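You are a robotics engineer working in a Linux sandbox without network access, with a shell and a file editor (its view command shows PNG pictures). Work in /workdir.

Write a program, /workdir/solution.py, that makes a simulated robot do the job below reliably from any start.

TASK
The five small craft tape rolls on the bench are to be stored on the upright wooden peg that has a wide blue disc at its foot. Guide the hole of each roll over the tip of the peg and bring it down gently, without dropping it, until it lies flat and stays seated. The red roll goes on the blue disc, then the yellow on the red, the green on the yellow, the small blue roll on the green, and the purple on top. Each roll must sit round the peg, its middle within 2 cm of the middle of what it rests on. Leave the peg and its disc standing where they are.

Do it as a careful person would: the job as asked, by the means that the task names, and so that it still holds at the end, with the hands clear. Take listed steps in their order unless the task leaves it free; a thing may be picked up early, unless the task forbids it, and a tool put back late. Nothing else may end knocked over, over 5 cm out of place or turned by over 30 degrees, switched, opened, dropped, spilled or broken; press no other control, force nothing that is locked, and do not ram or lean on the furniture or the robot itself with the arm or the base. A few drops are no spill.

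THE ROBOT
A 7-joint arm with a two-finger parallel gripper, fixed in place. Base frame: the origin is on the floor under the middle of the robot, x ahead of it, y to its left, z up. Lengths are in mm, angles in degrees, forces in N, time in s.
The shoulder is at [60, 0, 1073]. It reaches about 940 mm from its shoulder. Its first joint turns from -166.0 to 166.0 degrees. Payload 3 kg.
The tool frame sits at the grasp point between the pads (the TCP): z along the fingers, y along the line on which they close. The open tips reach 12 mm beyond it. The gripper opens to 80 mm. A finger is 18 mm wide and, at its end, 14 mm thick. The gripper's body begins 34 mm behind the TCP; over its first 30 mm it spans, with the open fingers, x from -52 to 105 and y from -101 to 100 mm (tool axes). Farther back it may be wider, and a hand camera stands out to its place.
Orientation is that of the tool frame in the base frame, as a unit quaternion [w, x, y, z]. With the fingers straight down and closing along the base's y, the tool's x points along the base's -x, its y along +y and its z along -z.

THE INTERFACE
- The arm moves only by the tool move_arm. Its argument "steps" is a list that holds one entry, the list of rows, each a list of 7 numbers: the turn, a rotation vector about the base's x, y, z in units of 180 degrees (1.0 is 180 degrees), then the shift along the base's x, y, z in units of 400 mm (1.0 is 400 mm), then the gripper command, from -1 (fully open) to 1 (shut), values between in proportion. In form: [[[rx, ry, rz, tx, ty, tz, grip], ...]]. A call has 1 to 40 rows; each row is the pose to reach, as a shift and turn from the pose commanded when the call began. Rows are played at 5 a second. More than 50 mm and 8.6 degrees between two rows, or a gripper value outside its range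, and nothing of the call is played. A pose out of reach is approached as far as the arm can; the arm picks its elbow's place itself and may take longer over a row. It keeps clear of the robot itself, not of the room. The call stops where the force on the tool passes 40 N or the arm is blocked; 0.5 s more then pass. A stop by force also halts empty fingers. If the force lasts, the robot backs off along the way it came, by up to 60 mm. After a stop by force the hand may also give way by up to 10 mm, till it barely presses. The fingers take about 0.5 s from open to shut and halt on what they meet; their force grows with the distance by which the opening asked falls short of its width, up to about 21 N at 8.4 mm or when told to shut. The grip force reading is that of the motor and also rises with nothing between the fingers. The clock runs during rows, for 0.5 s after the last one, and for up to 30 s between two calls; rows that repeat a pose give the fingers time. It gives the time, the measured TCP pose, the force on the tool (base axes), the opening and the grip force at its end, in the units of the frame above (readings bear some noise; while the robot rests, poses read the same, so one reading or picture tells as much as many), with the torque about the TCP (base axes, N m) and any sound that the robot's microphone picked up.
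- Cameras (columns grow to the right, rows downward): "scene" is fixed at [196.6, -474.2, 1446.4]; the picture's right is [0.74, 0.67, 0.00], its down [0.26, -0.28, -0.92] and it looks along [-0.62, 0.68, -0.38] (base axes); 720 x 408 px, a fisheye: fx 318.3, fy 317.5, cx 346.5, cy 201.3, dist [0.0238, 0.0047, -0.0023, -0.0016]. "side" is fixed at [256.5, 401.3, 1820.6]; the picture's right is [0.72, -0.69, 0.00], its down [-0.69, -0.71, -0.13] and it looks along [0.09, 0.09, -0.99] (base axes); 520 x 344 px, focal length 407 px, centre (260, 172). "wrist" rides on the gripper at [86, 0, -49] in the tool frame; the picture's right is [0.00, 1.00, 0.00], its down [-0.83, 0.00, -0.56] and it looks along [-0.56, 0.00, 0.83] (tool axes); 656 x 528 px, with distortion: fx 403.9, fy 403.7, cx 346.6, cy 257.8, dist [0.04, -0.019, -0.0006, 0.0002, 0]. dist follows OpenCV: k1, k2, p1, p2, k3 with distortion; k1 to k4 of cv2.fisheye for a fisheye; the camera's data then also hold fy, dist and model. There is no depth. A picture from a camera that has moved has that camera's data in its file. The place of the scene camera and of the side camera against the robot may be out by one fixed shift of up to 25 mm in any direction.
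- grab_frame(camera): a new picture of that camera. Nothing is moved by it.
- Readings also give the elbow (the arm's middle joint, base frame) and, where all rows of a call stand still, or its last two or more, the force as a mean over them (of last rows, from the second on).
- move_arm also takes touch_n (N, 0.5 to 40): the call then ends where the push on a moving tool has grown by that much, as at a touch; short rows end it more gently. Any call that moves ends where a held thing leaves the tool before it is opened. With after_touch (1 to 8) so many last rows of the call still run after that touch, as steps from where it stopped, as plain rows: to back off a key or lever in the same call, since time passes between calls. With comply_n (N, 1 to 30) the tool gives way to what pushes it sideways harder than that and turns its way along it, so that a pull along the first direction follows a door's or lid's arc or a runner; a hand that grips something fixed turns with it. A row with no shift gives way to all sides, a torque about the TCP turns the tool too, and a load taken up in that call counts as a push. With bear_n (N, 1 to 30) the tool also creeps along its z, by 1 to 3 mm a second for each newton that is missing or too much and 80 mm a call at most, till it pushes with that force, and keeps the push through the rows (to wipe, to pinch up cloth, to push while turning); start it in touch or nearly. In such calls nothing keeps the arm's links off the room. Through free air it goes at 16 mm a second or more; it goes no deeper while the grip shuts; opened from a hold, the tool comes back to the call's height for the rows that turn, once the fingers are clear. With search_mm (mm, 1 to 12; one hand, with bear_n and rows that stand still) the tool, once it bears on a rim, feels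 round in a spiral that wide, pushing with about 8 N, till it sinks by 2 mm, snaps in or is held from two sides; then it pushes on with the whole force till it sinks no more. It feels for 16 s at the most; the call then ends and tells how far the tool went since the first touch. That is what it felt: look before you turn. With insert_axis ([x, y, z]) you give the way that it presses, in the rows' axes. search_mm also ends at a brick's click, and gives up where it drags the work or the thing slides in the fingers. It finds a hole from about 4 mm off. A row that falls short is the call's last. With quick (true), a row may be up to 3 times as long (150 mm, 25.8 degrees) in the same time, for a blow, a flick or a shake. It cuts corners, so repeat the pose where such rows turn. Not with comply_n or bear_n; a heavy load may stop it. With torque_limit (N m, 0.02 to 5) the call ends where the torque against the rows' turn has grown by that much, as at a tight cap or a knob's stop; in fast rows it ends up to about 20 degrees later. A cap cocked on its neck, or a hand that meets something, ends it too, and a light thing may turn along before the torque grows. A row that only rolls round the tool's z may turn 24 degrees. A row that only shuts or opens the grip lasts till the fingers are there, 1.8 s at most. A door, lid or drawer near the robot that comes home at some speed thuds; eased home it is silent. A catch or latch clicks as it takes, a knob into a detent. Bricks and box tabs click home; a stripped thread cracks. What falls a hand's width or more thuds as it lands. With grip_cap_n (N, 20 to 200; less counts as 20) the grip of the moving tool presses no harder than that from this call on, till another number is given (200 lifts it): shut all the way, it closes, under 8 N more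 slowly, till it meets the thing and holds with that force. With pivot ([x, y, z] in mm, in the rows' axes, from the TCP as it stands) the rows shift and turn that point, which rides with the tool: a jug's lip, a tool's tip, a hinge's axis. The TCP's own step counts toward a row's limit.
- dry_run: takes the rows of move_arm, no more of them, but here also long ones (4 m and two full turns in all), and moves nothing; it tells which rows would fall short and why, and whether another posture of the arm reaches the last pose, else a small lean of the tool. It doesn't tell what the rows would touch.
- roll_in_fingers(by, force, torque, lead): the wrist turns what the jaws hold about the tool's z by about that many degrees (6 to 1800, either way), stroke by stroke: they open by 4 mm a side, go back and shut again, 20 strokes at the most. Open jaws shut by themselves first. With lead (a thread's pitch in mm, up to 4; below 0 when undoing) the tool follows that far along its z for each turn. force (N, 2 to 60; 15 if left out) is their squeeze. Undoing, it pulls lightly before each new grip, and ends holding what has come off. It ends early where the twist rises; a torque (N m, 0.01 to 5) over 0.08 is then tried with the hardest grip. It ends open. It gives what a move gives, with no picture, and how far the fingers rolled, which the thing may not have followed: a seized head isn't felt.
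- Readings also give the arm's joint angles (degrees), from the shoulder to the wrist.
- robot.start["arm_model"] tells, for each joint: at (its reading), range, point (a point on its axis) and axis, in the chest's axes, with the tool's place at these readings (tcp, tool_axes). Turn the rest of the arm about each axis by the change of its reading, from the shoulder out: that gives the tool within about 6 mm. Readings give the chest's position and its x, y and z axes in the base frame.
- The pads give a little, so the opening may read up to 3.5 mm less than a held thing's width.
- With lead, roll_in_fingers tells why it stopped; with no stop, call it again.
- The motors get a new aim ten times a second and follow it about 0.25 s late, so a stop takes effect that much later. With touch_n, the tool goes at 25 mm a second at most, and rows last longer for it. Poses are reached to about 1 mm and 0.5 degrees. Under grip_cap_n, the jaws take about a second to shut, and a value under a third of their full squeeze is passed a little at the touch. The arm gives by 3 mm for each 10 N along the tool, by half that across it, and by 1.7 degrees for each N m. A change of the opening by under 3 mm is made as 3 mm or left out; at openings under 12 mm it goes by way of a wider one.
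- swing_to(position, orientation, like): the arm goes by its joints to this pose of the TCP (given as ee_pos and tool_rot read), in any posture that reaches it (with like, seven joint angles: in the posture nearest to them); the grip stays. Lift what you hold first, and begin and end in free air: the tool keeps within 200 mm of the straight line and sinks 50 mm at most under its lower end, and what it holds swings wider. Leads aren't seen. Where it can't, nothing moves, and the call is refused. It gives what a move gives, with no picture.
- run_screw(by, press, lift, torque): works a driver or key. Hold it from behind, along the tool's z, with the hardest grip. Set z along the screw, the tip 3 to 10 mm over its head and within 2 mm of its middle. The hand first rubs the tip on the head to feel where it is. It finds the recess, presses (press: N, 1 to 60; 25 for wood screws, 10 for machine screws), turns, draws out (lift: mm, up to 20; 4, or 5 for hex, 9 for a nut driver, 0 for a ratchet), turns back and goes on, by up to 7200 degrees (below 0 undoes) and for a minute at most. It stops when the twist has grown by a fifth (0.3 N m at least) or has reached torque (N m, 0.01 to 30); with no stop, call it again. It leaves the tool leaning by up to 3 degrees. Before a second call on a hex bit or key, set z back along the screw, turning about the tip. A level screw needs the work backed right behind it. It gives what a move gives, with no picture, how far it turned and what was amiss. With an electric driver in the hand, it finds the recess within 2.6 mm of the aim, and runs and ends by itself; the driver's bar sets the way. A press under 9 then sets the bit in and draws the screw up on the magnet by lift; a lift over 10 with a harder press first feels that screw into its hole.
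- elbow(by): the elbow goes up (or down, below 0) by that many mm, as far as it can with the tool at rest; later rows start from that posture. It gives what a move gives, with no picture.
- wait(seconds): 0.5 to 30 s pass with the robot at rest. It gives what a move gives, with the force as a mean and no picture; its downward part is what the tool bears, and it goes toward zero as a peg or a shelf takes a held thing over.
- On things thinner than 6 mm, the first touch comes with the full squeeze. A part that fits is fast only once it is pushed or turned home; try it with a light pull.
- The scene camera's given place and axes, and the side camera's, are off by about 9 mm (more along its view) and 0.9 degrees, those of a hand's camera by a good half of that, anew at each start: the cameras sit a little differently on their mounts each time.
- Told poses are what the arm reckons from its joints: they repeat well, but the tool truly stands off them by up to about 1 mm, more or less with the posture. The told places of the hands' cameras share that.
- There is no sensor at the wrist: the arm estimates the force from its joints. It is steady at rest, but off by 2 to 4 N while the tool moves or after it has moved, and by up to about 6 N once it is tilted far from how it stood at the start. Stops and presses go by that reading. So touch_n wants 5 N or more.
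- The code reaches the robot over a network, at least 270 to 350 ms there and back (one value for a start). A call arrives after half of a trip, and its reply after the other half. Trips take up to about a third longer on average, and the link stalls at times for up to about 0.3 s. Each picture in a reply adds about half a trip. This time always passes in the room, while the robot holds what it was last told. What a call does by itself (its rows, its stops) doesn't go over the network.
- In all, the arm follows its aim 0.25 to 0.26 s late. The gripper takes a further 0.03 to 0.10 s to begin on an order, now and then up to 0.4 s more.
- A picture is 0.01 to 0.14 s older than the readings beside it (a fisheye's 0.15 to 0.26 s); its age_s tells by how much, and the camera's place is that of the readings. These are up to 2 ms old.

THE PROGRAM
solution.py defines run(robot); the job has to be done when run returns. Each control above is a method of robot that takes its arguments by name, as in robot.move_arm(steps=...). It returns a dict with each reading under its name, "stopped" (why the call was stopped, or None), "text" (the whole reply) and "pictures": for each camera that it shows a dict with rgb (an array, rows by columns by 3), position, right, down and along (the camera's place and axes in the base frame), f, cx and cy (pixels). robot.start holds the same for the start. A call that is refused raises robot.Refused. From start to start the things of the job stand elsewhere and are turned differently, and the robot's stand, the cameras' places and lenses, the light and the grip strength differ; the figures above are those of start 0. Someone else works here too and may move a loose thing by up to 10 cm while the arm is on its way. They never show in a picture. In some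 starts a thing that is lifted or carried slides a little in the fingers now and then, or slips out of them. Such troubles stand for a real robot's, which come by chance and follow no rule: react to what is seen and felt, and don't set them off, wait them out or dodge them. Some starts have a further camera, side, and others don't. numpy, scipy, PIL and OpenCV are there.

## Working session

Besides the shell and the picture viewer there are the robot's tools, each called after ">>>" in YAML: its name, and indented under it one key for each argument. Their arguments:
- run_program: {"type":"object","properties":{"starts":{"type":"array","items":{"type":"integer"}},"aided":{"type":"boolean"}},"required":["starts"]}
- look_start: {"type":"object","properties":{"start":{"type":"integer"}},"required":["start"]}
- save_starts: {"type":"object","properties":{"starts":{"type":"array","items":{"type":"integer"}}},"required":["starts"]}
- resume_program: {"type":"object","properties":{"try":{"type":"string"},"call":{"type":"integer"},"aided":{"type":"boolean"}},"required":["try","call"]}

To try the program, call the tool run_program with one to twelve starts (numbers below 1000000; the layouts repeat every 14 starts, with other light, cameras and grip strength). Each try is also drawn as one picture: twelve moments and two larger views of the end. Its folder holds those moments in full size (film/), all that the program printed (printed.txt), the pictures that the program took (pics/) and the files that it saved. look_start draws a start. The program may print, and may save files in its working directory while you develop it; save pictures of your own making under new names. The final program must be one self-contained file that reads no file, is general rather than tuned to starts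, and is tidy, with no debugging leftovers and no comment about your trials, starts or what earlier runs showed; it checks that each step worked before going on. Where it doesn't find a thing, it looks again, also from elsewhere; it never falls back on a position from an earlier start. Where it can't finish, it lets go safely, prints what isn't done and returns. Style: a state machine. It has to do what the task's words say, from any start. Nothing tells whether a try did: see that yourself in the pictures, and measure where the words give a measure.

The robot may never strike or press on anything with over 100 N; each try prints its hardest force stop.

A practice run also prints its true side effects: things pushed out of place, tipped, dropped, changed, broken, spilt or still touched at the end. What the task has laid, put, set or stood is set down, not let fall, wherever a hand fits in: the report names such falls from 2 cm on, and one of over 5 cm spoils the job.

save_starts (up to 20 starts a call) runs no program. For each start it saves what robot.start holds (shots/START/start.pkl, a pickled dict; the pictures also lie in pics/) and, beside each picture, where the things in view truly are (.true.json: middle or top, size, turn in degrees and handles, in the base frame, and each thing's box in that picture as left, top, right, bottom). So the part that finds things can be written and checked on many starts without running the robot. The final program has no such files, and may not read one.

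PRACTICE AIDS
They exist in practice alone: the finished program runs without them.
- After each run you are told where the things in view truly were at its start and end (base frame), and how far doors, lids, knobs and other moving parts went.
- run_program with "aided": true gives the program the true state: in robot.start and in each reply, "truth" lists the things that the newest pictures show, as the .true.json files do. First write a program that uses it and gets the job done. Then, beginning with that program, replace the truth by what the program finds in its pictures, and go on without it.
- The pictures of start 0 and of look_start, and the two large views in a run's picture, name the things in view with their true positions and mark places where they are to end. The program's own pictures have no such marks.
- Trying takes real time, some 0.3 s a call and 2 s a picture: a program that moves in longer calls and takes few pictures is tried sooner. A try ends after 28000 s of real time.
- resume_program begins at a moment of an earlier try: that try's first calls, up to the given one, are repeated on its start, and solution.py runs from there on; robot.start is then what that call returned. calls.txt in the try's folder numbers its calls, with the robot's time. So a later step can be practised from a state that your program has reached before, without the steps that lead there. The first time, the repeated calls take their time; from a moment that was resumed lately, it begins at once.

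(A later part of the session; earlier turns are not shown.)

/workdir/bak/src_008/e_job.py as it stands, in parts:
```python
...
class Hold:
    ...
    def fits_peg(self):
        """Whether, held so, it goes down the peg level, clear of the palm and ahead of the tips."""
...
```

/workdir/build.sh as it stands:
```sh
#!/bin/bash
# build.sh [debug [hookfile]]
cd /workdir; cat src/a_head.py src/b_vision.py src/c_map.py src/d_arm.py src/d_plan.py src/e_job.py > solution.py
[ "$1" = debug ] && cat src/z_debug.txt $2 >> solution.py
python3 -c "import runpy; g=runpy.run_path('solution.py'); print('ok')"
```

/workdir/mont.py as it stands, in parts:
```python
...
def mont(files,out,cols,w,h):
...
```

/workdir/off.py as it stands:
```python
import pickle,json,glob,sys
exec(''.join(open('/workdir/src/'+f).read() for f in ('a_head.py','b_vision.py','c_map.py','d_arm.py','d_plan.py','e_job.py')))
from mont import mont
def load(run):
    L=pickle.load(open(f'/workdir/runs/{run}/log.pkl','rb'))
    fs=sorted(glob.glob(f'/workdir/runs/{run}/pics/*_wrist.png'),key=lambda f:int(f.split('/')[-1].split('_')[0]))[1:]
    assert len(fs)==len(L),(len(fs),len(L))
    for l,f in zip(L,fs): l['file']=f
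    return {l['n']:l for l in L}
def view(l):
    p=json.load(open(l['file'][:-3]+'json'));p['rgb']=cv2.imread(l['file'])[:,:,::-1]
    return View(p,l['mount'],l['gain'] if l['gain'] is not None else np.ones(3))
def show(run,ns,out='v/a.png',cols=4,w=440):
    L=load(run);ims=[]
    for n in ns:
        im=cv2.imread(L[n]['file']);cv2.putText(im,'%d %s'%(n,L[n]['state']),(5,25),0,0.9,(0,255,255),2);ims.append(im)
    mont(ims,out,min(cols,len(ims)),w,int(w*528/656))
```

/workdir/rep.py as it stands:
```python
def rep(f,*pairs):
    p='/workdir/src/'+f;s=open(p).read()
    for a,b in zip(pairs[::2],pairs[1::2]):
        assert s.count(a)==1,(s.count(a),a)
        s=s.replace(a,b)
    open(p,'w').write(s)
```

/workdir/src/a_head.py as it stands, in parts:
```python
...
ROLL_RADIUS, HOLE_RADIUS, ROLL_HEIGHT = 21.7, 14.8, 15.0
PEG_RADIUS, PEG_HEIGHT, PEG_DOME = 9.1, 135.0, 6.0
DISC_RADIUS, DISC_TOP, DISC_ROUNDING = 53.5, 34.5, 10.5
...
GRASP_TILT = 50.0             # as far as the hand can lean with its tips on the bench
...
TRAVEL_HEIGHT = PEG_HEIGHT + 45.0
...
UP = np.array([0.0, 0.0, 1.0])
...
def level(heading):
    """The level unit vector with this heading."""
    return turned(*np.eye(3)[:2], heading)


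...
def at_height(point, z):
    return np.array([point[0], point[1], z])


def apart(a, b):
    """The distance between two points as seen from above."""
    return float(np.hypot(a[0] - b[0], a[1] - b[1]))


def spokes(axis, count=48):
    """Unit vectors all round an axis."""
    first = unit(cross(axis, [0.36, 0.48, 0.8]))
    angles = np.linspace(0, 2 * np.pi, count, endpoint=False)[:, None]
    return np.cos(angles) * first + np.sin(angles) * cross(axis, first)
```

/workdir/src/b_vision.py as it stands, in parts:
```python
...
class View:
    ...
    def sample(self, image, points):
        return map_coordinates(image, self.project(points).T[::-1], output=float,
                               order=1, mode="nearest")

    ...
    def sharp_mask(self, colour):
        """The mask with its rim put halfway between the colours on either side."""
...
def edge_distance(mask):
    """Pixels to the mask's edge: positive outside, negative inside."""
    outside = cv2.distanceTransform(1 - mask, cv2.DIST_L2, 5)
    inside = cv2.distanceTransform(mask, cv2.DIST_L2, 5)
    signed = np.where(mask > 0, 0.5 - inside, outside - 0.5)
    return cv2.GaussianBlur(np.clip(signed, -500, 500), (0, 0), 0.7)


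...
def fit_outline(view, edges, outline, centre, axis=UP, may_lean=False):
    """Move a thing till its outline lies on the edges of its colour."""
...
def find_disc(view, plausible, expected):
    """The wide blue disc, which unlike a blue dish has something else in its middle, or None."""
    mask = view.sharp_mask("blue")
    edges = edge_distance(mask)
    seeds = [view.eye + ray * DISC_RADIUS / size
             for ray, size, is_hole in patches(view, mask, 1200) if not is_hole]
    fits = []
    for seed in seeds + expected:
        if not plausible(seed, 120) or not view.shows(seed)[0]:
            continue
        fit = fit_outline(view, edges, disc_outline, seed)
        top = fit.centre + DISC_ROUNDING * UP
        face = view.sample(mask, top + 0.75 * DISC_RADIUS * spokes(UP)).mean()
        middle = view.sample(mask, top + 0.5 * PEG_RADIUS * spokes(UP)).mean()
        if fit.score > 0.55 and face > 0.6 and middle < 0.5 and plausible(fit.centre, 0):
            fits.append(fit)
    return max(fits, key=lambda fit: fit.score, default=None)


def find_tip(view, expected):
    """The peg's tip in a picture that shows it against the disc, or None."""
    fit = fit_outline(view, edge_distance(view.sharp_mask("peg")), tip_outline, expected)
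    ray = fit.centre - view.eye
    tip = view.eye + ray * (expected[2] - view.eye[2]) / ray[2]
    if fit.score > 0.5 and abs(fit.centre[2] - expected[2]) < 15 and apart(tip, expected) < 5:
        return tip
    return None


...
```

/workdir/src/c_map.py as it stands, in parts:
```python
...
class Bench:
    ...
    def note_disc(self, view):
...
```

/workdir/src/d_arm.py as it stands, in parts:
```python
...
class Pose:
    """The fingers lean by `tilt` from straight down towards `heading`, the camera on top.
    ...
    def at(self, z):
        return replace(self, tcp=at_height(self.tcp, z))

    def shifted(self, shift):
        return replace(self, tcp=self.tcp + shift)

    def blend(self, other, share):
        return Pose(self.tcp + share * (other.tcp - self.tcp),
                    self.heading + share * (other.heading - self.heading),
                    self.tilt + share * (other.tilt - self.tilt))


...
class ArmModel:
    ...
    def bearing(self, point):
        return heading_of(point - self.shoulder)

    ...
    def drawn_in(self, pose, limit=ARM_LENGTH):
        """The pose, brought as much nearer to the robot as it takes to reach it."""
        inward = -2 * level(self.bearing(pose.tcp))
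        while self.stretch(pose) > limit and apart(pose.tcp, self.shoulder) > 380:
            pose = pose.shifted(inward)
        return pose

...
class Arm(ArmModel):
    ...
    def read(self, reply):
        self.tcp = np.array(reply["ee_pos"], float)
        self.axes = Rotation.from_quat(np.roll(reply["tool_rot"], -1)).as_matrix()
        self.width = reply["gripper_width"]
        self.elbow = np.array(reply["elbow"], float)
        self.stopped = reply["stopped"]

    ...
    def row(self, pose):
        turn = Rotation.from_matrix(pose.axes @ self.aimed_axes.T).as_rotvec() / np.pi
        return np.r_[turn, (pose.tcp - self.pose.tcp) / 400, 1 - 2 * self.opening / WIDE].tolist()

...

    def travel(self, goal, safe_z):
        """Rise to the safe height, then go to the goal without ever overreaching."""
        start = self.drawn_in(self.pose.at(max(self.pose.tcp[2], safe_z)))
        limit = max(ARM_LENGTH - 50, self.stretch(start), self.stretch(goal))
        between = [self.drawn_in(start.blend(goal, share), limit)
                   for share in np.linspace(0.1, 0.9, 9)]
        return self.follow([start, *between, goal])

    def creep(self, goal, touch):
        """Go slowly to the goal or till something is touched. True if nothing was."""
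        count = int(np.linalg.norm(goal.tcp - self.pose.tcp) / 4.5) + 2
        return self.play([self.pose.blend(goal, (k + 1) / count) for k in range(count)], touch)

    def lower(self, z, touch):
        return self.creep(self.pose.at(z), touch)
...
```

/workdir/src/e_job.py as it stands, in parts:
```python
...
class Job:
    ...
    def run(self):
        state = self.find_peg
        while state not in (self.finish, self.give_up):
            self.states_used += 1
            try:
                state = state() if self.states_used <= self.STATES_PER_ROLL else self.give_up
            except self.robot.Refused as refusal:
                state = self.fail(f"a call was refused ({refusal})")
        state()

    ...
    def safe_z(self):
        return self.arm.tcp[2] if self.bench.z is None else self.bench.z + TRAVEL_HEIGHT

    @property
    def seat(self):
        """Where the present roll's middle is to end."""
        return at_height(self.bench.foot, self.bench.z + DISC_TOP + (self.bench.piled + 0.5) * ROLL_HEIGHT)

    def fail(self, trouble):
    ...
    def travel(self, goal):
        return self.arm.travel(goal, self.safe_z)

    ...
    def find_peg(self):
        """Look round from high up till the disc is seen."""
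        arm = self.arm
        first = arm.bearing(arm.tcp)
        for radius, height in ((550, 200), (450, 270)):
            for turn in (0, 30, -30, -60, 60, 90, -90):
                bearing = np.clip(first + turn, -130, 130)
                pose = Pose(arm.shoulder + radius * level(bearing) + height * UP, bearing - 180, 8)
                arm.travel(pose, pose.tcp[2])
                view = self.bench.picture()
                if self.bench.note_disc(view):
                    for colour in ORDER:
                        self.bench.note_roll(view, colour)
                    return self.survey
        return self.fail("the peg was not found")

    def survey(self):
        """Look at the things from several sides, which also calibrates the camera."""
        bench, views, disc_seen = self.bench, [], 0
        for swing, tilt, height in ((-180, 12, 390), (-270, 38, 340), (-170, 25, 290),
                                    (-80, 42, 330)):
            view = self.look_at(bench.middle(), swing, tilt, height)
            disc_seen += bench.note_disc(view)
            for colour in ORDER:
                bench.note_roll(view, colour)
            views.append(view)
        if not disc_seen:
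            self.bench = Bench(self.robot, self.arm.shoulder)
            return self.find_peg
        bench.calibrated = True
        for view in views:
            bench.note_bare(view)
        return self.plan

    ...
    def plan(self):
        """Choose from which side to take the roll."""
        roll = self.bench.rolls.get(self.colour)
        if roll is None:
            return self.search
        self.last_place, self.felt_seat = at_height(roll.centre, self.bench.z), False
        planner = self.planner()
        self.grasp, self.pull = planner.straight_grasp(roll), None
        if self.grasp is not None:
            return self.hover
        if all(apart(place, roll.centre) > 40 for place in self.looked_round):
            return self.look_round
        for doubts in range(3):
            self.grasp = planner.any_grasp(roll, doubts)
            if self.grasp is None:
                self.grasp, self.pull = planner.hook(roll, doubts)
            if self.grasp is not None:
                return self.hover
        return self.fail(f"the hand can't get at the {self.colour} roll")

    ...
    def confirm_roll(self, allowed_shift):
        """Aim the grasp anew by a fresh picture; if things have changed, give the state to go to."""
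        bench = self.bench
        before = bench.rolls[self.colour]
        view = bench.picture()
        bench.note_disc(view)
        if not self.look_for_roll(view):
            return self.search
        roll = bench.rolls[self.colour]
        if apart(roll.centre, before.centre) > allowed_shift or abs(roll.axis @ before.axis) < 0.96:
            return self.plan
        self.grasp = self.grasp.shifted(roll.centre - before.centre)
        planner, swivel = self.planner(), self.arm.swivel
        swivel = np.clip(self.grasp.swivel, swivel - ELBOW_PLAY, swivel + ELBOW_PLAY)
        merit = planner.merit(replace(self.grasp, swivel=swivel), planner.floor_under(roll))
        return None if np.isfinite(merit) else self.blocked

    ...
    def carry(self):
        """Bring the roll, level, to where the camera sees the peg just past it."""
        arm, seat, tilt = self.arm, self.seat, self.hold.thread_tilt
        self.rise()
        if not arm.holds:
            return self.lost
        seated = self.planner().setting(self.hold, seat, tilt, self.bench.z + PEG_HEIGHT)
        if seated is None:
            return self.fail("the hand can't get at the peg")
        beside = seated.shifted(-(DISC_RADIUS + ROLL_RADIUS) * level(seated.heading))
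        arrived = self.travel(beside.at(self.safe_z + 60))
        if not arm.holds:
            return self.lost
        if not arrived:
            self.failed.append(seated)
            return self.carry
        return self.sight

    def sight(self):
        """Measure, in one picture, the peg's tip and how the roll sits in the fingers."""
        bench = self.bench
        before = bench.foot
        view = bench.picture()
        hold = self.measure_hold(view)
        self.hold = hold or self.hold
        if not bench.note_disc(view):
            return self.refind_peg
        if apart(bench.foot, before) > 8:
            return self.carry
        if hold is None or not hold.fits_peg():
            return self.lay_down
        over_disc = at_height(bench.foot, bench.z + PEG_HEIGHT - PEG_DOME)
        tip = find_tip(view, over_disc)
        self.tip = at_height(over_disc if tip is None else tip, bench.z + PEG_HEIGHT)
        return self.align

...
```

View /workdir/v/a.png

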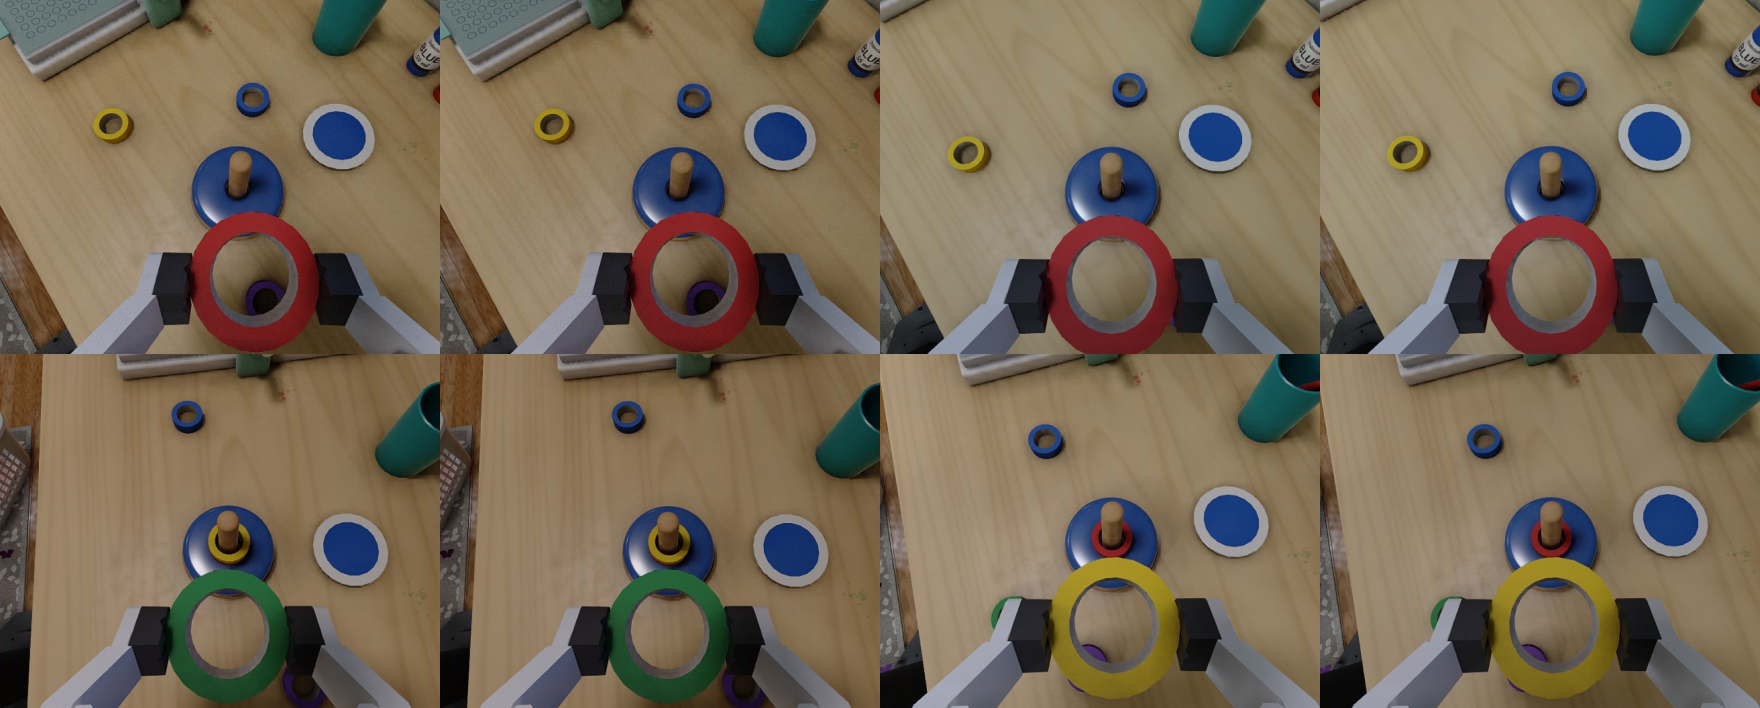

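```bash
cd /workdir && python3 - <<'E'
from off import *
import re
for run in ('017_start42','017_start43','017_start44','017_start52'):
    l=[l for l in load(run).values() if l['state'] in('sight',)][-1];v=view(l)
    mask=v.sharp_mask('blue');fit=fit_outline(v,edge_distance(mask),disc_outline,l['foot']+24*UP);top=fit.centre+DISC_ROUNDING*UP
    print(run,fit.centre.round(1),fit.score,v.sample(mask, top + 0.75 * DISC_RADIUS * spokes(UP)).mean())
    e=l['foot']+UP*(PEG_HEIGHT-PEG_DOME);f=fit_outline(v, edge_distance(v.sharp_mask("peg")), tip_outline, e);print('  tip',f.centre.round(1),f.score,find_tip(v,e))
for d in sorted(glob.glob('runs/01[1467]*/dbg.txt')+glob.glob('runs/00[78]*/dbg.txt')):
    s=open(d).read()
    ys=[m.split()[1] for m in re.findall(r'^ALIGN .*?hold \[(.*?)\]',s,re.M)][:5]
    tk=[m.split()[1] for m in re.findall(r'^TAKE .*tool \[(.*?)\]',s,re.M)][:5]
    print(d[5:16],'held y',' '.join(ys),'| take y',' '.join(tk))
E
head -48 runs/017_start42/dbg.txt | cut -c1-150 | grep -v '#.*t='
```

```text
017_start42 [470.3 636.1 923.5] 0.75 0.5625
  tip [ 470.5  637.  1026.6] 1.0 [ 470.50999969  636.59986469 1027.9442083 ]
017_start43 [548.2 553.9 924.8] 0.75 0.5625
  tip [ 548.2  553.3 1031. ] 1.0 [ 548.09015911  554.00033367 1028.72889798]
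017_start44 [431.4 672.1 925.1] 0.8194444444444444 0.5393962229941914
  tip [ 431.7  671.5 1030.7] 1.0 [ 431.30120895  672.14225759 1028.31768681]
017_start52 [680.  119.2 924.6] 0.8333333333333334 0.4817425515565006
  tip [ 679.7  118.3 1031.6] 1.0 [ 680.09707067  119.45111678 1027.92534324]
007_start1/ held y 0.3 0.5 0.5 -0.1 -0.1 | take y -0.6 -0.1 0.7 0.4 0.2
007_start2/ held y -0.1 0. -0.2 0.2 0.1 | take y 0.5 0.2 -0.3 -0.8 0.4
007_start3/ held y 0.5 0.5 0. 0.2 0. | take y 0.1 1.3 0.8 -0.1 -0.1
007_start4/ held y 0.8 0.4 1. 0.6 0.8 | take y -0.4 1.5 -0.7 -0.4 -0.7
007_start5/ held y 0.4 0.1 -0. -0.3 0.3 | take y 0.8 0.4 -0.2 0.2 -0.7
007_start6/ held y -0.6 -0.3 -0.6 -0.3 -0.5 | take y 1.9 -0.6 -0. 0.1 0.3
007_start7/ held y -0.3 0.3 0. 0. 0. | take y -0.8 0.3 0.5 0.8 0.7
007_start8/ held y -0.5 -0.5 -0.1 0.4 0. | take y 1.3 0.2 -0.3 -2. 0.
008_start10 held y 0.7 -1. -0.4 -0.3 -0. | take y -0.6 0.1 -0.5 0.5 0.7
008_start11 held y 0.1 -0.2 -0.5 -0.3 0.4 | take y 1.3 -1.3 0.8 0.5 0.9
008_start12 held y -0.9 -0.7 -0.9 -0.6 -0.8 | take y 2.4 1.4 1.3 -1.1 2.4
008_start13 held y -0.7 -0. 0.2 0.1 0.4 | take y 0.6 2. 0.1 -0.9 -0.7
008_start14 held y -0.3 -0.5 -0.1 | take y 0.2 -0.9 0. -0.2 -0.7
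008_start15 held y -0.1 -0.1 -0.4 0. -0.4 | take y 1.3 1.1 -1. -0.2 0.2
008_start16 held y 0.6 0.6 0.2 -0.1 0.1 | take y 0.6 -1.6 0.4 -1.2 -0.9
008_start9/ held y -0.2 -0. -0.3 -0.2 0.4 | take y 0.3 0.2 0.3 -0.1 0.9
011_start0/ held y 0.2 -0.4 0.5 0.3 0.3 | take y -0.5 -0.2 0.4 -0.6 -0.6
011_start1/ held y 0.2 -0. 0.1 0.6 -0.5 | take y -1.5 -1. 0.2 1.3 -0.1
011_start14 held y -0.6 0.2 0.5 -0. 0.1 | take y -0.6 -0.6 -0.3 -0.7 0.4
011_start15 held y -0.2 -0.3 0.1 -0.3 -0. | take y -0.6 -0.4 -0.8 0.2 0.4
014_start17 held y 0.6 -0.2 0. -0. 0. | take y -0.3 0.8 -0.4 0.1 -0.
014_start18 held y 0.2 -0.2 0.1 -0.2 -0.3 | take y 0.2 -0.5 1. 1.1 0.9
014_start19 held y -0.6 -0.9 -0.6 -0.4 -0.3 | take y 0.5 0.7 0.1 0.8 -1.
014_start20 held y -0. 0.4 1.3 -0.1 -0.1 | take y -1.2 -0.5 -0.9 -1.3 -0.8
014_start21 held y 0.4 -0.4 -0.2 -0.3 -0.6 | take y 0.1 0.9 0.1 -0.6 0.9
014_start22 held y -0.2 -0.3 -0.3 -0.5 -0.4 | take y 1.1 0.8 0.8 0.7 1.7
014_start23 held y 0.1 -0.2 0. 0.2 0.3 | take y 0.7 0.8 -1.5 0.2 -0.8
014_start24 held y -0.3 0.2 -0.1 -0.5 -0.1 | take y -1.2 -0.4 -0.1 0.2 0.
014_start25 held y -0.2 0.3 -0.3 -0.2 -0.4 | take y 0.4 -0.6 0.8 -0.3 0.5
014_start26 held y -0.3 -0.6 -0.3 -0.1 -0.2 | take y 1.5 1.7 0.2 -0.5 -1.
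014_start27 held y 0.2 0.5 -0. -0.4 -0.2 | take y -0.7 0.6 -0.1 0.6 0.2
014_start28 held y 0.2 0.2 -0.3 | take y -0. -0.1 0.3
016_start30 held y 0. 0.2 0. 0.2 -0.1 | take y -0.3 -0.7 -0. -0.3 -0.1
016_start31 held y -0.6 -0.8 -0.2 0.1 0.2 | take y -0.1 0.9 0.2 -0.7 -0.7
016_start32 held y 0.6 0. -0. -0.1 -0.3 | take y 0.2 0.8 1. -0.8 0.7
016_start38 held y 0.1 -0.6 -0.6 0.1 -0.4 | take y -0.2 0.2 1.5 -1. -1.1
017_start42 held y  | take y -5.4
017_start43 held y  | take y 0.4
017_start44 held y 0.4 -0.2 | take y -1.3 -0.2 -0.8
017_start52 held y 0.1 | take y 0.3 0.6
FIND_PEG 0 swing -287 t0 sv15  TRUE [350.0, 562.0, 908.0] tilt 0 tool [-413.4  147.5  189.7] 
    #2 pic
       find_disc [462.9 637.4 917.4] lean 0 score 0.92
       find_roll red [356.4 567.1 892.8] lean 0 score 1.00
       find_roll yellow [325.1 727.4 871.4] lean 0 score 0.62
       find_roll green [431.9 376.7 897.6] lean 0 score 0.94
       find_roll purple [519.1 521.5 893.9] lean 0 score 0.80
SURVEY 0 swing -286 t-0 sv15  TRUE [350.0, 562.0, 908.0] tilt 0 tool [-414.6  142.   352.2] 
    #4 pic
       find_disc [462.9 637.  917.2] lean 0 score 0.92
       find_roll red [358.3 567.2 891.2] lean 0 score 1.00
       find_roll yellow [304.7 713.1 889.3] lean 0 score 0.80
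       find_roll green [434.6 376.2 895.6] lean 0 score 0.90
       find_roll purple [519.3 521.3 893.9] lean 0 score 0.85
    #6 pic
       find_disc [463.2 637.  917.1] lean 0 score 0.92
       find_roll red [357.2 566.8 892.3] lean 0 score 1.00
       find_roll yellow [303.3 712.1 890.7] lean 0 score 0.79
       find_roll green [433.9 376.1 896.2] lean 0 score 0.91
       find_roll purple [518.7 521.2 894.3] lean 0 score 0.85
    #8 pic
       find_disc [463.2 637.3 917.1] lean 0 score 0.90
       find_roll red [358.3 567.7 891.3] lean 0 score 1.00
       find_roll yellow [298.4 709.5 894.6] lean 0 score 0.86
       find_roll green [435.4 376.4 895.2] lean 0 score 1.00
       find_roll purple [518.9 521.3 894. ] lean 0 score 0.94
    #10 pic
       find_disc [462.  636.8 917.7] lean 0 score 0.86
       find_roll red [358.5 567.8 890.9] lean 0 score 1.00
       find_roll yellow [300.3 710.8 892.9] lean 0 score 0.86
       find_roll green [436.4 376.3 894.4] lean 0 score 1.00
       find_roll purple [516.  520.8 895.8] lean 0 score 0.89
PLAN 0 swing -285 t-0 sv15  TRUE [350.0, 562.0, 908.0] tilt 0 tool [-412.9  138.1  351.7] mount [ 0.    0.1   0.06  0.02 -0.01 -0.  ] z 887.6 cpu 3
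HOVER 0 swing -285 t-0 sv15  TRUE [350.0, 562.0, 908.0] tilt 0 tool [-412.9  138.1  351.7] 
    #12 pic
       find_disc None
       find_roll yellow [298.1 709.2 907.3] lean 0 score 0.80
       find_roll blue [474.4 771.6 907.2] lean 0 score 0.74
       find_roll red [353.5 568.7 905.4] lean 0 score 0.92
APPROACH 0 swing -310 t50 sv0  TRUE [350.0, 562.0, 908.0] tilt 0 tool [-120.5   -4.1  104.2] 
```

```bash
cd /workdir && grep '#.*t=' runs/017_start42/dbg.txt | head -7 | cut -c1-420; head -3 runs/017_start42/calls.txt | cut -c1-600; cat runs/017_start42/pics/000_wrist.json | head -30 | tr -d ' \n'; grep -h -A1 '^FIND_PEG' runs/0{07,08,11,14,16,17}*/dbg.txt | grep -v '^--' | paste - - | sed 's/TRUE.*#/#/' | cut -c1-170 | head -50
```

```text
    #1 t=2 [-63.4, 415.3, 1259.6] w 79.9 q [74, -25, 25, 114, 10, 89, 96] F [-1.0, -0.3, -0.5] out of reach, approached as far as the arm can: row 7 (row 7: the arm would meet the robot's body; short by 14.0 mm and 3.0 degrees)
    #3 t=4 [-61.5, 415.1, 1259.2] w 79.9 q [74, -25, 25, 114, 10, 89, 96] F [0.7, 0.8, -0.3] out of reach, approached as far as the arm can: row 1 (row 1: the arm would meet the robot's body; short by 7.0 mm and 1.0 degrees)
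    #5 t=6 [-61.5, 415.1, 1259.3] w 79.9 q [74, -25, 25, 114, 10, 89, 96] F [0.8, 1.1, -0.5] out of reach, approached as far as the arm can: row 1 (row 1: the arm would meet the robot's body; short by 9.0 mm and 1.0 degrees)
    #7 t=8 [-60.2, 415.9, 1259.4] w 79.9 q [74, -25, 25, 114, 10, 89, 95] F [-0.4, -0.5, -2.1] out of reach, approached as far as the arm can: row 1 (row 1: the arm would meet the robot's body; short by 8.0 mm and 1.0 degrees)
    #9 t=9 [-60.3, 415.8, 1259.4] w 79.9 q [74, -25, 25, 114, 10, 89, 96] F [-0.5, -0.7, -1.7] out of reach, approached as far as the arm can: row 1 (row 1: the arm would meet the robot's body; short by 5.0 mm and 2.0 degrees)
    #11 t=15 [355.2, 561.2, 1067.3] w 79.9 q [54, 7, 1, 119, 67, 45, 76] F [1.7, -2.8, -2.7] 
    #13 t=21 [356.7, 560.3, 973.8] w 54.0 q [57, 16, -1, 120, 77, 42, 63] F [2.2, -0.9, -3.3] 
1 2.1 s move_arm
2 2.4 s grab_frame
3 3.9 s move_arm
{"position":[-149.2,413.4,1145.9],"right":[0.0014,1.0,-0.0022],"down":[0.8267,0.0001,0.5626],"along":[0.5626,-0.0027,-0.8267],"f":403.9,"cx":346.6,"cy":257.8,"fy":403.7,"dist":[0.04,-0.019,-0.0006,0.0002,0],"model":"radial","age_s":0.042}FIND_PEG 0 swing -233  #1 t=3 [391.3, 438.7, 1273.1] w 79.9 q [52, 6, 1, 80, 0, 102, 0] F [0.1, 0.7, 0.8] 
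FIND_PEG 0 swing -229  #1 t=4 [424.1, 412.1, 1272.8] w 80.0 q [49, 6, 0, 80, 0, 102, 0] F [0.6, -0.1, 0.5] 
FIND_PEG 0 swing -196  #1 t=3 [589.8, 147.2, 1272.3] w 79.9 q [14, 6, 2, 80, 0, 102, 0] F [-0.7, -0.9, 0.1] 
FIND_PEG 0 swing -220  #1 t=3 [479.5, 355.6, 1272.6] w 80.1 q [39, 6, 1, 80, 0, 102, 0] F [-0.9, -1.6, -0.1] 
FIND_PEG 0 swing -202  #1 t=2 [570.0, 205.5, 1273.1] w 80.0 q [21, 6, 2, 79, 0, 103, 0] F [-0.8, 0.1, -1.4] 
FIND_PEG 0 swing -221  #1 t=3 [477.3, 358.7, 1273.0] w 80.1 q [66, 7, -28, 80, 3, 102, -2] F [-0.3, -1.0, 0.4] 
FIND_PEG 0 swing -268  #1 t=5 [78.5, 549.6, 1273.7] w 79.9 q [67, 6, 23, 80, -2, 102, 2] F [0.5, -1.9, 1.2] 
FIND_PEG 0 swing -251  #1 t=4 [242.1, 518.7, 1272.8] w 79.9 q [68, 6, 4, 80, 0, 102, 0] F [-0.2, -1.3, 0.5] 
FIND_PEG 0 swing -208  #1 t=3 [544.7, 259.2, 1273.4] w 79.9 q [27, 6, 2, 80, 0, 102, 0] F [-0.1, -0.1, -1.9] 
FIND_PEG 0 swing -231  #1 t=3 [405.7, 426.9, 1272.9] w 80.0 q [49, 6, 2, 80, 0, 102, 0] F [2.0, 0.4, -1.5] 
FIND_PEG 0 swing -267  #1 t=5 [89.3, 548.7, 1272.7] w 80.1 q [76, 6, 12, 80, -1, 102, 1] F [-0.4, 0.3, -1.6] 
FIND_PEG 0 swing -213  #1 t=3 [521.2, 299.6, 1273.2] w 79.9 q [31, 6, 2, 80, 0, 102, 0] F [1.8, 0.7, 2.4] 
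FIND_PEG 0 swing -218  #1 t=3 [495.8, 336.3, 1273.4] w 79.9 q [37, 6, 1, 79, 0, 102, 0] F [-0.1, -0.3, 0.0] 
FIND_PEG 0 swing -272  #1 t=5 [38.6, 549.8, 1273.3] w 80.0 q [84, 6, 9, 80, -1, 102, 0] F [0.9, -0.5, -0.1] 
FIND_PEG 0 swing -215  #1 t=3 [513.1, 311.8, 1273.0] w 80.0 q [34, 6, 1, 80, 0, 102, 0] F [-0.1, 1.7, -0.1] 
FIND_PEG 0 swing -227  #1 t=4 [437.3, 401.0, 1273.0] w 80.0 q [46, 6, 1, 80, 0, 102, 0] F [-2.4, -0.4, -2.7] 
FIND_PEG 0 swing -231 t0 sv0  #1 t=4 [406.3, 427.2, 1272.6] w 80.1 q [51, 6, 0, 80, 0, 102, 0] F [-0.2, -0.1, -0.2] 
FIND_PEG 0 swing -233 t-0 sv0  #1 t=3 [391.9, 438.8, 1272.9] w 79.9 q [52, 6, 1, 80, 0, 102, 0] F [-0.2, 0.9, 0.1] 
FIND_PEG 0 swing -218 t0 sv0  #1 t=3 [495.8, 335.6, 1273.8] w 79.9 q [37, 6, 1, 80, 0, 102, 0] F [0.5, 0.4, 0.2] 
FIND_PEG 0 swing -272 t0 sv15  #1 t=5 [38.6, 549.9, 1273.0] w 80.0 q [84, 6, 9, 79, -1, 102, 0] F [0.6, -1.5, -0.3] 
FIND_PEG 0 swing -208 t0 sv3  #1 t=3 [545.1, 260.3, 1272.5] w 80.0 q [26, 6, 3, 80, 0, 102, 0] F [-1.5, -0.6, -0.1] 
FIND_PEG 0 swing -211 t0 sv0  #1 t=3 [533.5, 279.8, 1273.7] w 80.0 q [31, 6, 0, 80, 0, 102, 0] F [-0.7, -0.6, -0.1] 
FIND_PEG 0 swing -188 t0 sv0  #1 t=2 [604.0, 78.6, 1273.6] w 80.0 q [7, 6, 2, 80, 0, 102, 0] F [-0.9, 0.3, 1.3] 
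FIND_PEG 0 swing -204 t-0 sv0  #1 t=3 [563.9, 220.2, 1273.3] w 79.9 q [23, 6, 0, 80, 0, 102, 0] F [-1.4, 1.2, -0.9] 
FIND_PEG 0 swing -242 t0 sv-9  #1 t=4 [321.0, 483.2, 1273.2] w 80.0 q [82, 6, -22, 80, 2, 102, -2] F [-1.9, -0.3, 1.0] 
FIND_PEG 0 swing -248 t0 sv0  #1 t=4 [267.0, 509.2, 1273.3] w 79.9 q [73, 6, -6, 80, 1, 102, -1] F [1.1, 0.8, 2.0] 
FIND_PEG 0 swing -207 t0 sv0  #1 t=2 [549.4, 251.3, 1272.9] w 80.0 q [26, 6, 2, 79, 0, 103, 0] F [-0.9, -1.6, 2.3] 
FIND_PEG 0 swing -203 t-0 sv0  #1 t=3 [567.8, 212.4, 1273.4] w 79.9 q [22, 6, 0, 79, 0, 102, 0] F [-0.5, 2.0, 1.1] 
FIND_PEG 0 swing -281 t0 sv24  #1 t=6 [-40.8, 540.9, 1272.9] w 80.1 q [113, 6, -14, 80, 1, 102, -1] F [-0.6, -1.2, 0.7] 
FIND_PEG 0 swing -240 t0 sv-3  #1 t=4 [336.5, 475.6, 1273.2] w 80.0 q [65, 6, -5, 79, 1, 102, 0] F [1.0, 1.2, -0.5] 
FIND_PEG 0 swing -196 t0 sv0  #1 t=3 [589.3, 149.8, 1272.8] w 80.2 q [15, 6, 1, 80, 0, 102, 0] F [0.8, 0.8, -1.0] 
FIND_PEG 0 swing -245 t0 sv0  #1 t=4 [290.4, 500.0, 1273.1] w 79.9 q [62, 6, 4, 80, 0, 102, 0] F [-1.6, -0.7, -0.4] 
FIND_PEG 0 swing -230 t0 sv-9  #1 t=3 [417.7, 418.2, 1272.4] w 80.0 q [65, 6, -17, 80, 2, 102, -1] F [0.8, -1.7, -1.1] 
FIND_PEG 0 swing -215 t-0 sv6  #1 t=3 [510.6, 314.7, 1272.6] w 80.0 q [33, 6, 3, 80, 0, 102, 0] F [1.3, -0.4, 0.5] 
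FIND_PEG 0 swing -189 t0 sv0  #1 t=2 [602.5, 88.4, 1273.6] w 80.0 q [9, 6, 0, 80, 0, 102, 0] F [-0.9, -0.3, -1.5] 
FIND_PEG 0 swing -174 t0 sv0  #1 t=3 [606.3, -61.1, 1273.3] w 80.0 q [-5, 6, -2, 79, 0, 103, 0] F [-0.4, -0.6, 0.0] 
FIND_PEG 0 swing -287 t0 sv15  #1 t=2 [-63.4, 415.3, 1259.6] w 79.9 q [74, -25, 25, 114, 10, 89, 96] F [-1.0, -0.3, -0.5] out of reach, approached as far as the arm can: 
FIND_PEG 0 swing -209 t-0 sv6  #1 t=3 [538.2, 272.1, 1273.2] w 80.1 q [26, 6, 4, 80, 0, 102, 0] F [-1.2, -0.2, -0.1] 
FIND_PEG 0 swing -225 t0 sv-9  #1 t=3 [448.3, 390.2, 1273.0] w 80.0 q [61, 6, -18, 80, 2, 102, -1] F [0.4, 0.4, 0.3] 
FIND_PEG 0 swing -171 t0 sv0  #1 t=3 [603.0, -85.9, 1272.6] w 79.9 q [-7, 6, -2, 80, 0, 102, 0] F [-1.7, -0.6, -2.0] 
```

```bash
cd /workdir && ls runs/017_start42/pics | head -8; for c in scene side; do cat runs/017_start42/pics/000_$c.json 2>/dev/null| tr -d ' \n' | cut -c1-200; echo; done; python3 - <<'E'
from off import *
fs=sorted(glob.glob('runs/017_start42/pics/000_*.png'))+[load('017_start42')[2]['file']]+sorted(glob.glob('runs/017_start42/film/*'))[:3]
print(fs);mont([cv2.imread(f) for f in fs],'v/a.png',3,580,400)
E
```

```text
000_scene.json
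000_scene.png
000_side.json
000_side.png
000_wrist.json
000_wrist.png
002_wrist.json
002_wrist.png
{"position":[402.1,513.9,1426.0],"right":[0.9889,-0.1483,0.0],"down":[-0.1376,-0.9178,-0.3725],"along":[0.0552,0.3684,-0.928],"f":318.3,"cx":346.5,"cy":201.3,"fy":317.5,"dist":[0.0238,0.0047,-0.0023,-

{"position":[94.9,407.0,1824.9],"right":[0.165,-0.9863,0.0],"down":[-0.9235,-0.1545,-0.351],"along":[0.3462,0.0579,-0.9364],"f":472.6,"cx":260.0,"cy":172.0,"age_s":0.03}

['runs/017_start42/pics/000_scene.png', 'runs/017_start42/pics/000_side.png', 'runs/017_start42/pics/000_wrist.png', '/workdir/runs/017_start42/pics/002_wrist.png', 'runs/017_start42/film/00_0s.png', 'runs/017_start42/film/01_15s.png', 'runs/017_start42/film/02_35s.png']
```

View /workdir/v/a.png

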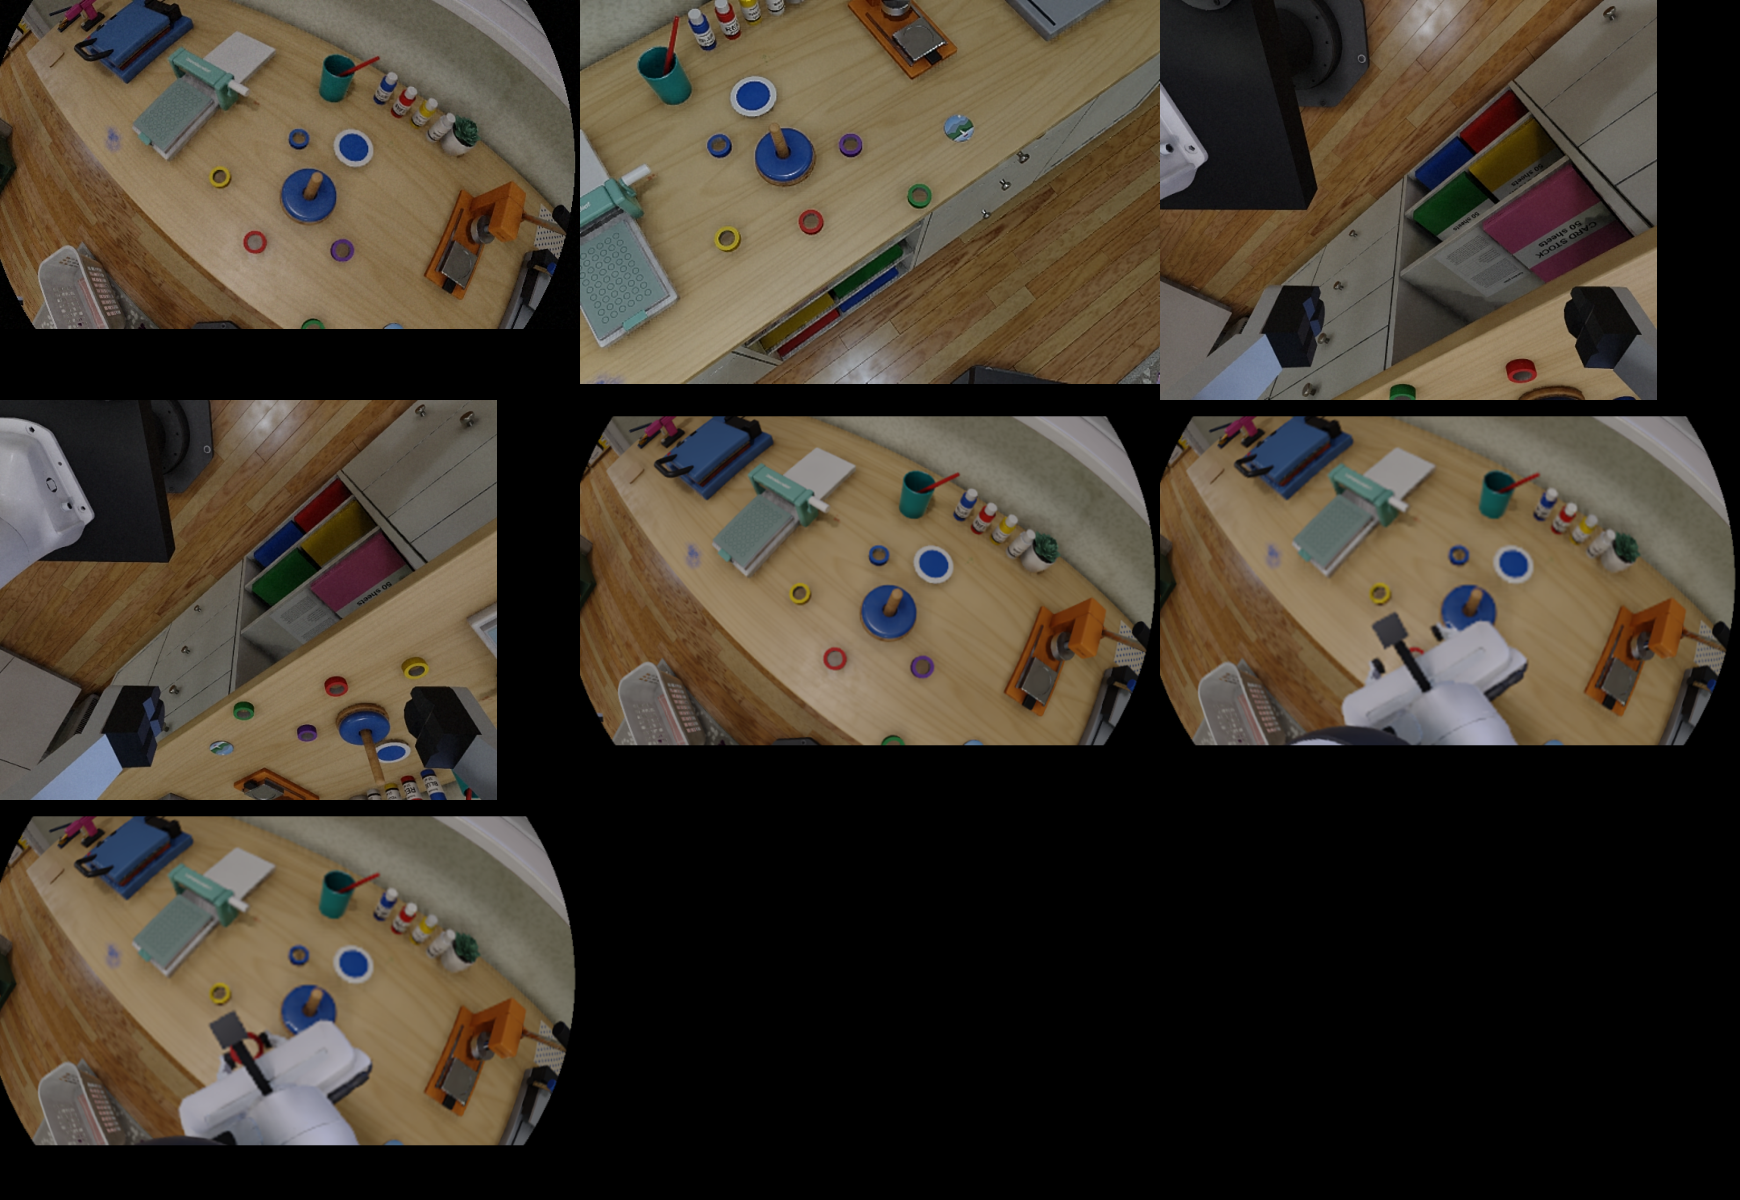

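>>> save_starts:
  starts: [42]

```text
shots/42: start.pkl, pics/000_scene.true.json, pics/000_wrist.true.json, pics/000_side.true.json
```

```bash
cd /workdir && python3 -c "
import pickle;d=pickle.load(open('shots/42/start.pkl','rb'));print({k:v for k,v in d.items() if k not in('pictures','arm_model','text')})"; cat > hooks/dry.txt <<'E'
def _hook(n,job,P):
    a=job.arm
    if n!='find_peg': return
    import re
    def dry(name,path,k=10):
        path=[a.pose]+path
        ps=[p.blend(q,(i+1)/k) for p,q in zip(path,path[1:]) for i in range(k)]
        t=P.r.dry_run(steps=[[a.row(p) for p in ps]])['text']
        print(name,'|',t[:260].replace('\n',' '))
    p0=a.pose;b0=a.bearing(a.tcp)
    dry('up to 1400',[p0.at(1400)],30)
    for b in (60,80,95,120):
        q=Pose(at_height(a.shoulder+433*level(b),1100),p0.heading,0)
        dry('bearing %d, up'%b,[q,q.at(1400)])
    for r in (380,480,550):
        q=Pose(at_height(a.shoulder+r*level(b0),1100),p0.heading,0)
        dry('r %d, up'%r,[q,q.at(1400)])
    q=Pose(p0.tcp,b0-180,8);dry('turned, up',[q,q.at(1400)])
    dry('straight',[Pose(a.shoulder+550*level(b0)+200*UP,b0-180,8)],20)
    job.STATES_PER_ROLL=0
    raise P.Refused('test over')
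E
./build.sh debug hooks/dry.txt
```

```text
{'stopped': None, 'clock': 0.0, 'ee_pos': [-63.4, 414.5, 1097.7], 'tool_rot': [0.0, 0.0, 1.0, 0.0], 'contact_force': [0.0, 0.0, 0.0], 'wrist_torque': [0.0, 0.0, 0.0], 'gripper_width': 79.9, 'finger_force': 0.1, 'joint angles': [74.2, -24.4, 29.3, 136.6, 12.8, 65.6, 95.9], 'elbow': [3.0, -51.9, 1389.9], 'chest position': [0.0, -0.1, 1073.2], 'chest axes': [[1.0, 0.0, 0.0], [0.0, 1.0, 0.0], [0.0, 0.0, 1.0]]}
ok
```

>>> run_program:
  starts: [42]
  aided: true

```text
start 42: the program ran to its end; ended at 5 s after 11 calls; force stops 0; side effects: none; picture: runs/019_start42/film.png
truly, at the start (base frame, mm): craft tape roll middle [350.0, 562.0, 908.0], turned 145.0 degrees; blue ring middle [467.0, 636.0, 924.0], turned -135.0 degrees; craft tape roll middle [294.0, 703.0, 908.0], turned -53.0 degrees; craft tape roll middle [432.0, 375.0, 908.0], turned 150.0 degrees; craft tape roll middle [471.0, 767.0, 908.0], turned -139.0 degrees; craft tape roll middle [513.0, 519.0, 908.0], turned -107.0 degrees
truly, at the end (base frame, mm): craft tape roll middle [350.0, 562.0, 908.0], turned 145.0 degrees; blue ring middle [467.0, 636.0, 924.0], turned -135.0 degrees; craft tape roll middle [294.0, 703.0, 908.0], turned -53.0 degrees; craft tape roll middle [432.0, 375.0, 908.0], turned 150.0 degrees; craft tape roll middle [471.0, 767.0, 908.0], turned -139.0 degrees; craft tape roll middle [513.0, 519.0, 908.0], turned -107.0 degrees
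up to 1400 | would fall short: row 17, 18, 19, 20, 21, 22, 23, 24, 25, 26, 27, 28, 29, 30 (row 17: the arm would meet the robot's body; short by 9.0 mm and 0.0 degrees; no clear posture reaches the last pose from here)
bearing 60, up | every row is in reach
bearing 80, up | every row is in reach
bearing 95, up | every row is in reach
bearing 120, up | would fall short: row 7, 8, 9, 10, 11, 12, 13, 14, 15, 16, 17, 18, 19, 20 (row 7: the arm would meet the robot's body; short by 8.0 mm and 0.0 degrees; no clear posture reaches the last pose from here; it does with the tool turned by [0.0, -30.0, 0.0] degrees 
r 380, up | would fall short: row 16, 17, 18, 19, 20 (row 16: the arm would meet the robot's body; short by 28.0 mm and 0.0 degrees; no clear posture reaches the last pose from here)
r 480, up | would fall short: row 16, 18, 19, 20 (row 16: the arm would meet the robot's body; short by 20.0 mm and 0.0 degrees; no clear posture reaches the last pose from here)
r 550, up | every row is in reach
turned, up | would fall short: row 17, 18, 19, 20 (row 17: the arm would meet the robot's body; short by 10.0 mm and 0.0 degrees; no clear posture reaches the last pose from here; it does with the tool turned by [14.0, 26.0, -3.0] degrees about the base axes)
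straight | every row is in reach
Not done: a call was refused (test over). Not on the peg: red, yellow, green, blue, purple.
```

```bash
cd /workdir && python3 - <<'E'
from rep import rep
rep('b_vision.py','fit.score > 0.55 and face > 0.6 and','fit.score > 0.55 and face > 0.35 and',
'''    fit = fit_outline(view, edge_distance(view.sharp_mask("peg")), tip_outline, expected)
''','''    edges = edge_distance(view.sharp_mask("peg"))
    fit = max((fit_outline(view, edges, tip_outline, seed)
               for seed in [expected, *(expected + 4 * spokes(UP, 4))]), key=lambda fit: fit.score)
''','''    if fit.score > 0.5 and abs(fit.centre[2] - expected[2]) < 15 and apart(tip, expected) < 5:''',
'''    if fit.score > 0.6 and abs(fit.centre[2] - expected[2]) < 20 and apart(tip, expected) < 8:''')
rep('d_arm.py','''    def travel(self, goal, safe_z):
        """Rise to the safe height, then go to the goal without ever overreaching."""
''','''    def travel(self, goal, safe_z):
        """Go to the goal through free air, by a low detour if the robot is in its own way."""
        arrived = self.glide(goal, safe_z)
        for inward in (0, 120):
            if arrived or self.stopped:
                break
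            detour = (goal.tcp - self.tcp) / 2 - inward * level(self.bearing(self.tcp))
            arrived = (self.glide(self.drawn_in(self.pose.shifted(detour).at(safe_z)), safe_z)
                       and self.glide(goal, safe_z))
        return arrived

    def glide(self, goal, safe_z):
        """Rise to the safe height, then go to the goal without ever overreaching."""
''')
rep('e_job.py','''                pose = Pose(arm.shoulder + radius * level(bearing) + height * UP, bearing - 180, 8)
                arm.travel(pose, pose.tcp[2])
''','''                place = arm.shoulder + radius * level(bearing) + height * UP
                self.travel(Pose(place, bearing - 180, 8))
''','''        return self.arm.tcp[2] if self.bench.z is None else self.bench.z + TRAVEL_HEIGHT
''','''        if self.bench.z is None:
            return self.robot.start["ee_pos"][2]
        return self.bench.z + TRAVEL_HEIGHT
''','''        bench, views, disc_seen = self.bench, [], 0
''','''        bench, views, disc_seen_from = self.bench, [], []
''','''            disc_seen += bench.note_disc(view)
''','''            if bench.note_disc(view):
                disc_seen_from.append(self.arm.pose.heading)
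''','''        if not disc_seen:
''','''        if not disc_seen_from or np.ptp(disc_seen_from) < 70:
''','''        beside = seated.shifted(-(DISC_RADIUS + ROLL_RADIUS) * level(seated.heading))
        arrived = self.travel(beside.at(self.safe_z + 60))
''','''        beside = Pose(seat - 78 * level(seated.heading), seated.heading, GRASP_TILT)
        arrived = self.travel(beside.at(self.safe_z + 60))
''','''        if not bench.note_disc(view):
            return self.refind_peg
        if apart(bench.foot, before) > 8:
            return self.carry
        if hold is None or not hold.fits_peg():
            return self.lay_down
        over_disc = at_height(bench.foot, bench.z + PEG_HEIGHT - PEG_DOME)
        tip = find_tip(view, over_disc)
''','''        disc_seen = bench.note_disc(view)
        over_disc = at_height(bench.foot, bench.z + PEG_HEIGHT - PEG_DOME)
        tip = find_tip(view, over_disc)
        if tip is None and not disc_seen:
            return self.refind_peg
        if apart(bench.foot, before) > 8:
            return self.carry
        if hold is None or not hold.fits_peg():
            return self.lay_down
''','''        return at_height(self.bench.foot, self.bench.z + DISC_TOP + (self.bench.piled + 0.5) * ROLL_HEIGHT)
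''','''        bench = self.bench
        return at_height(bench.foot, bench.z + DISC_TOP + (bench.piled + 0.5) * ROLL_HEIGHT)
''')
E
./build.sh debug
```

```text
ok
```

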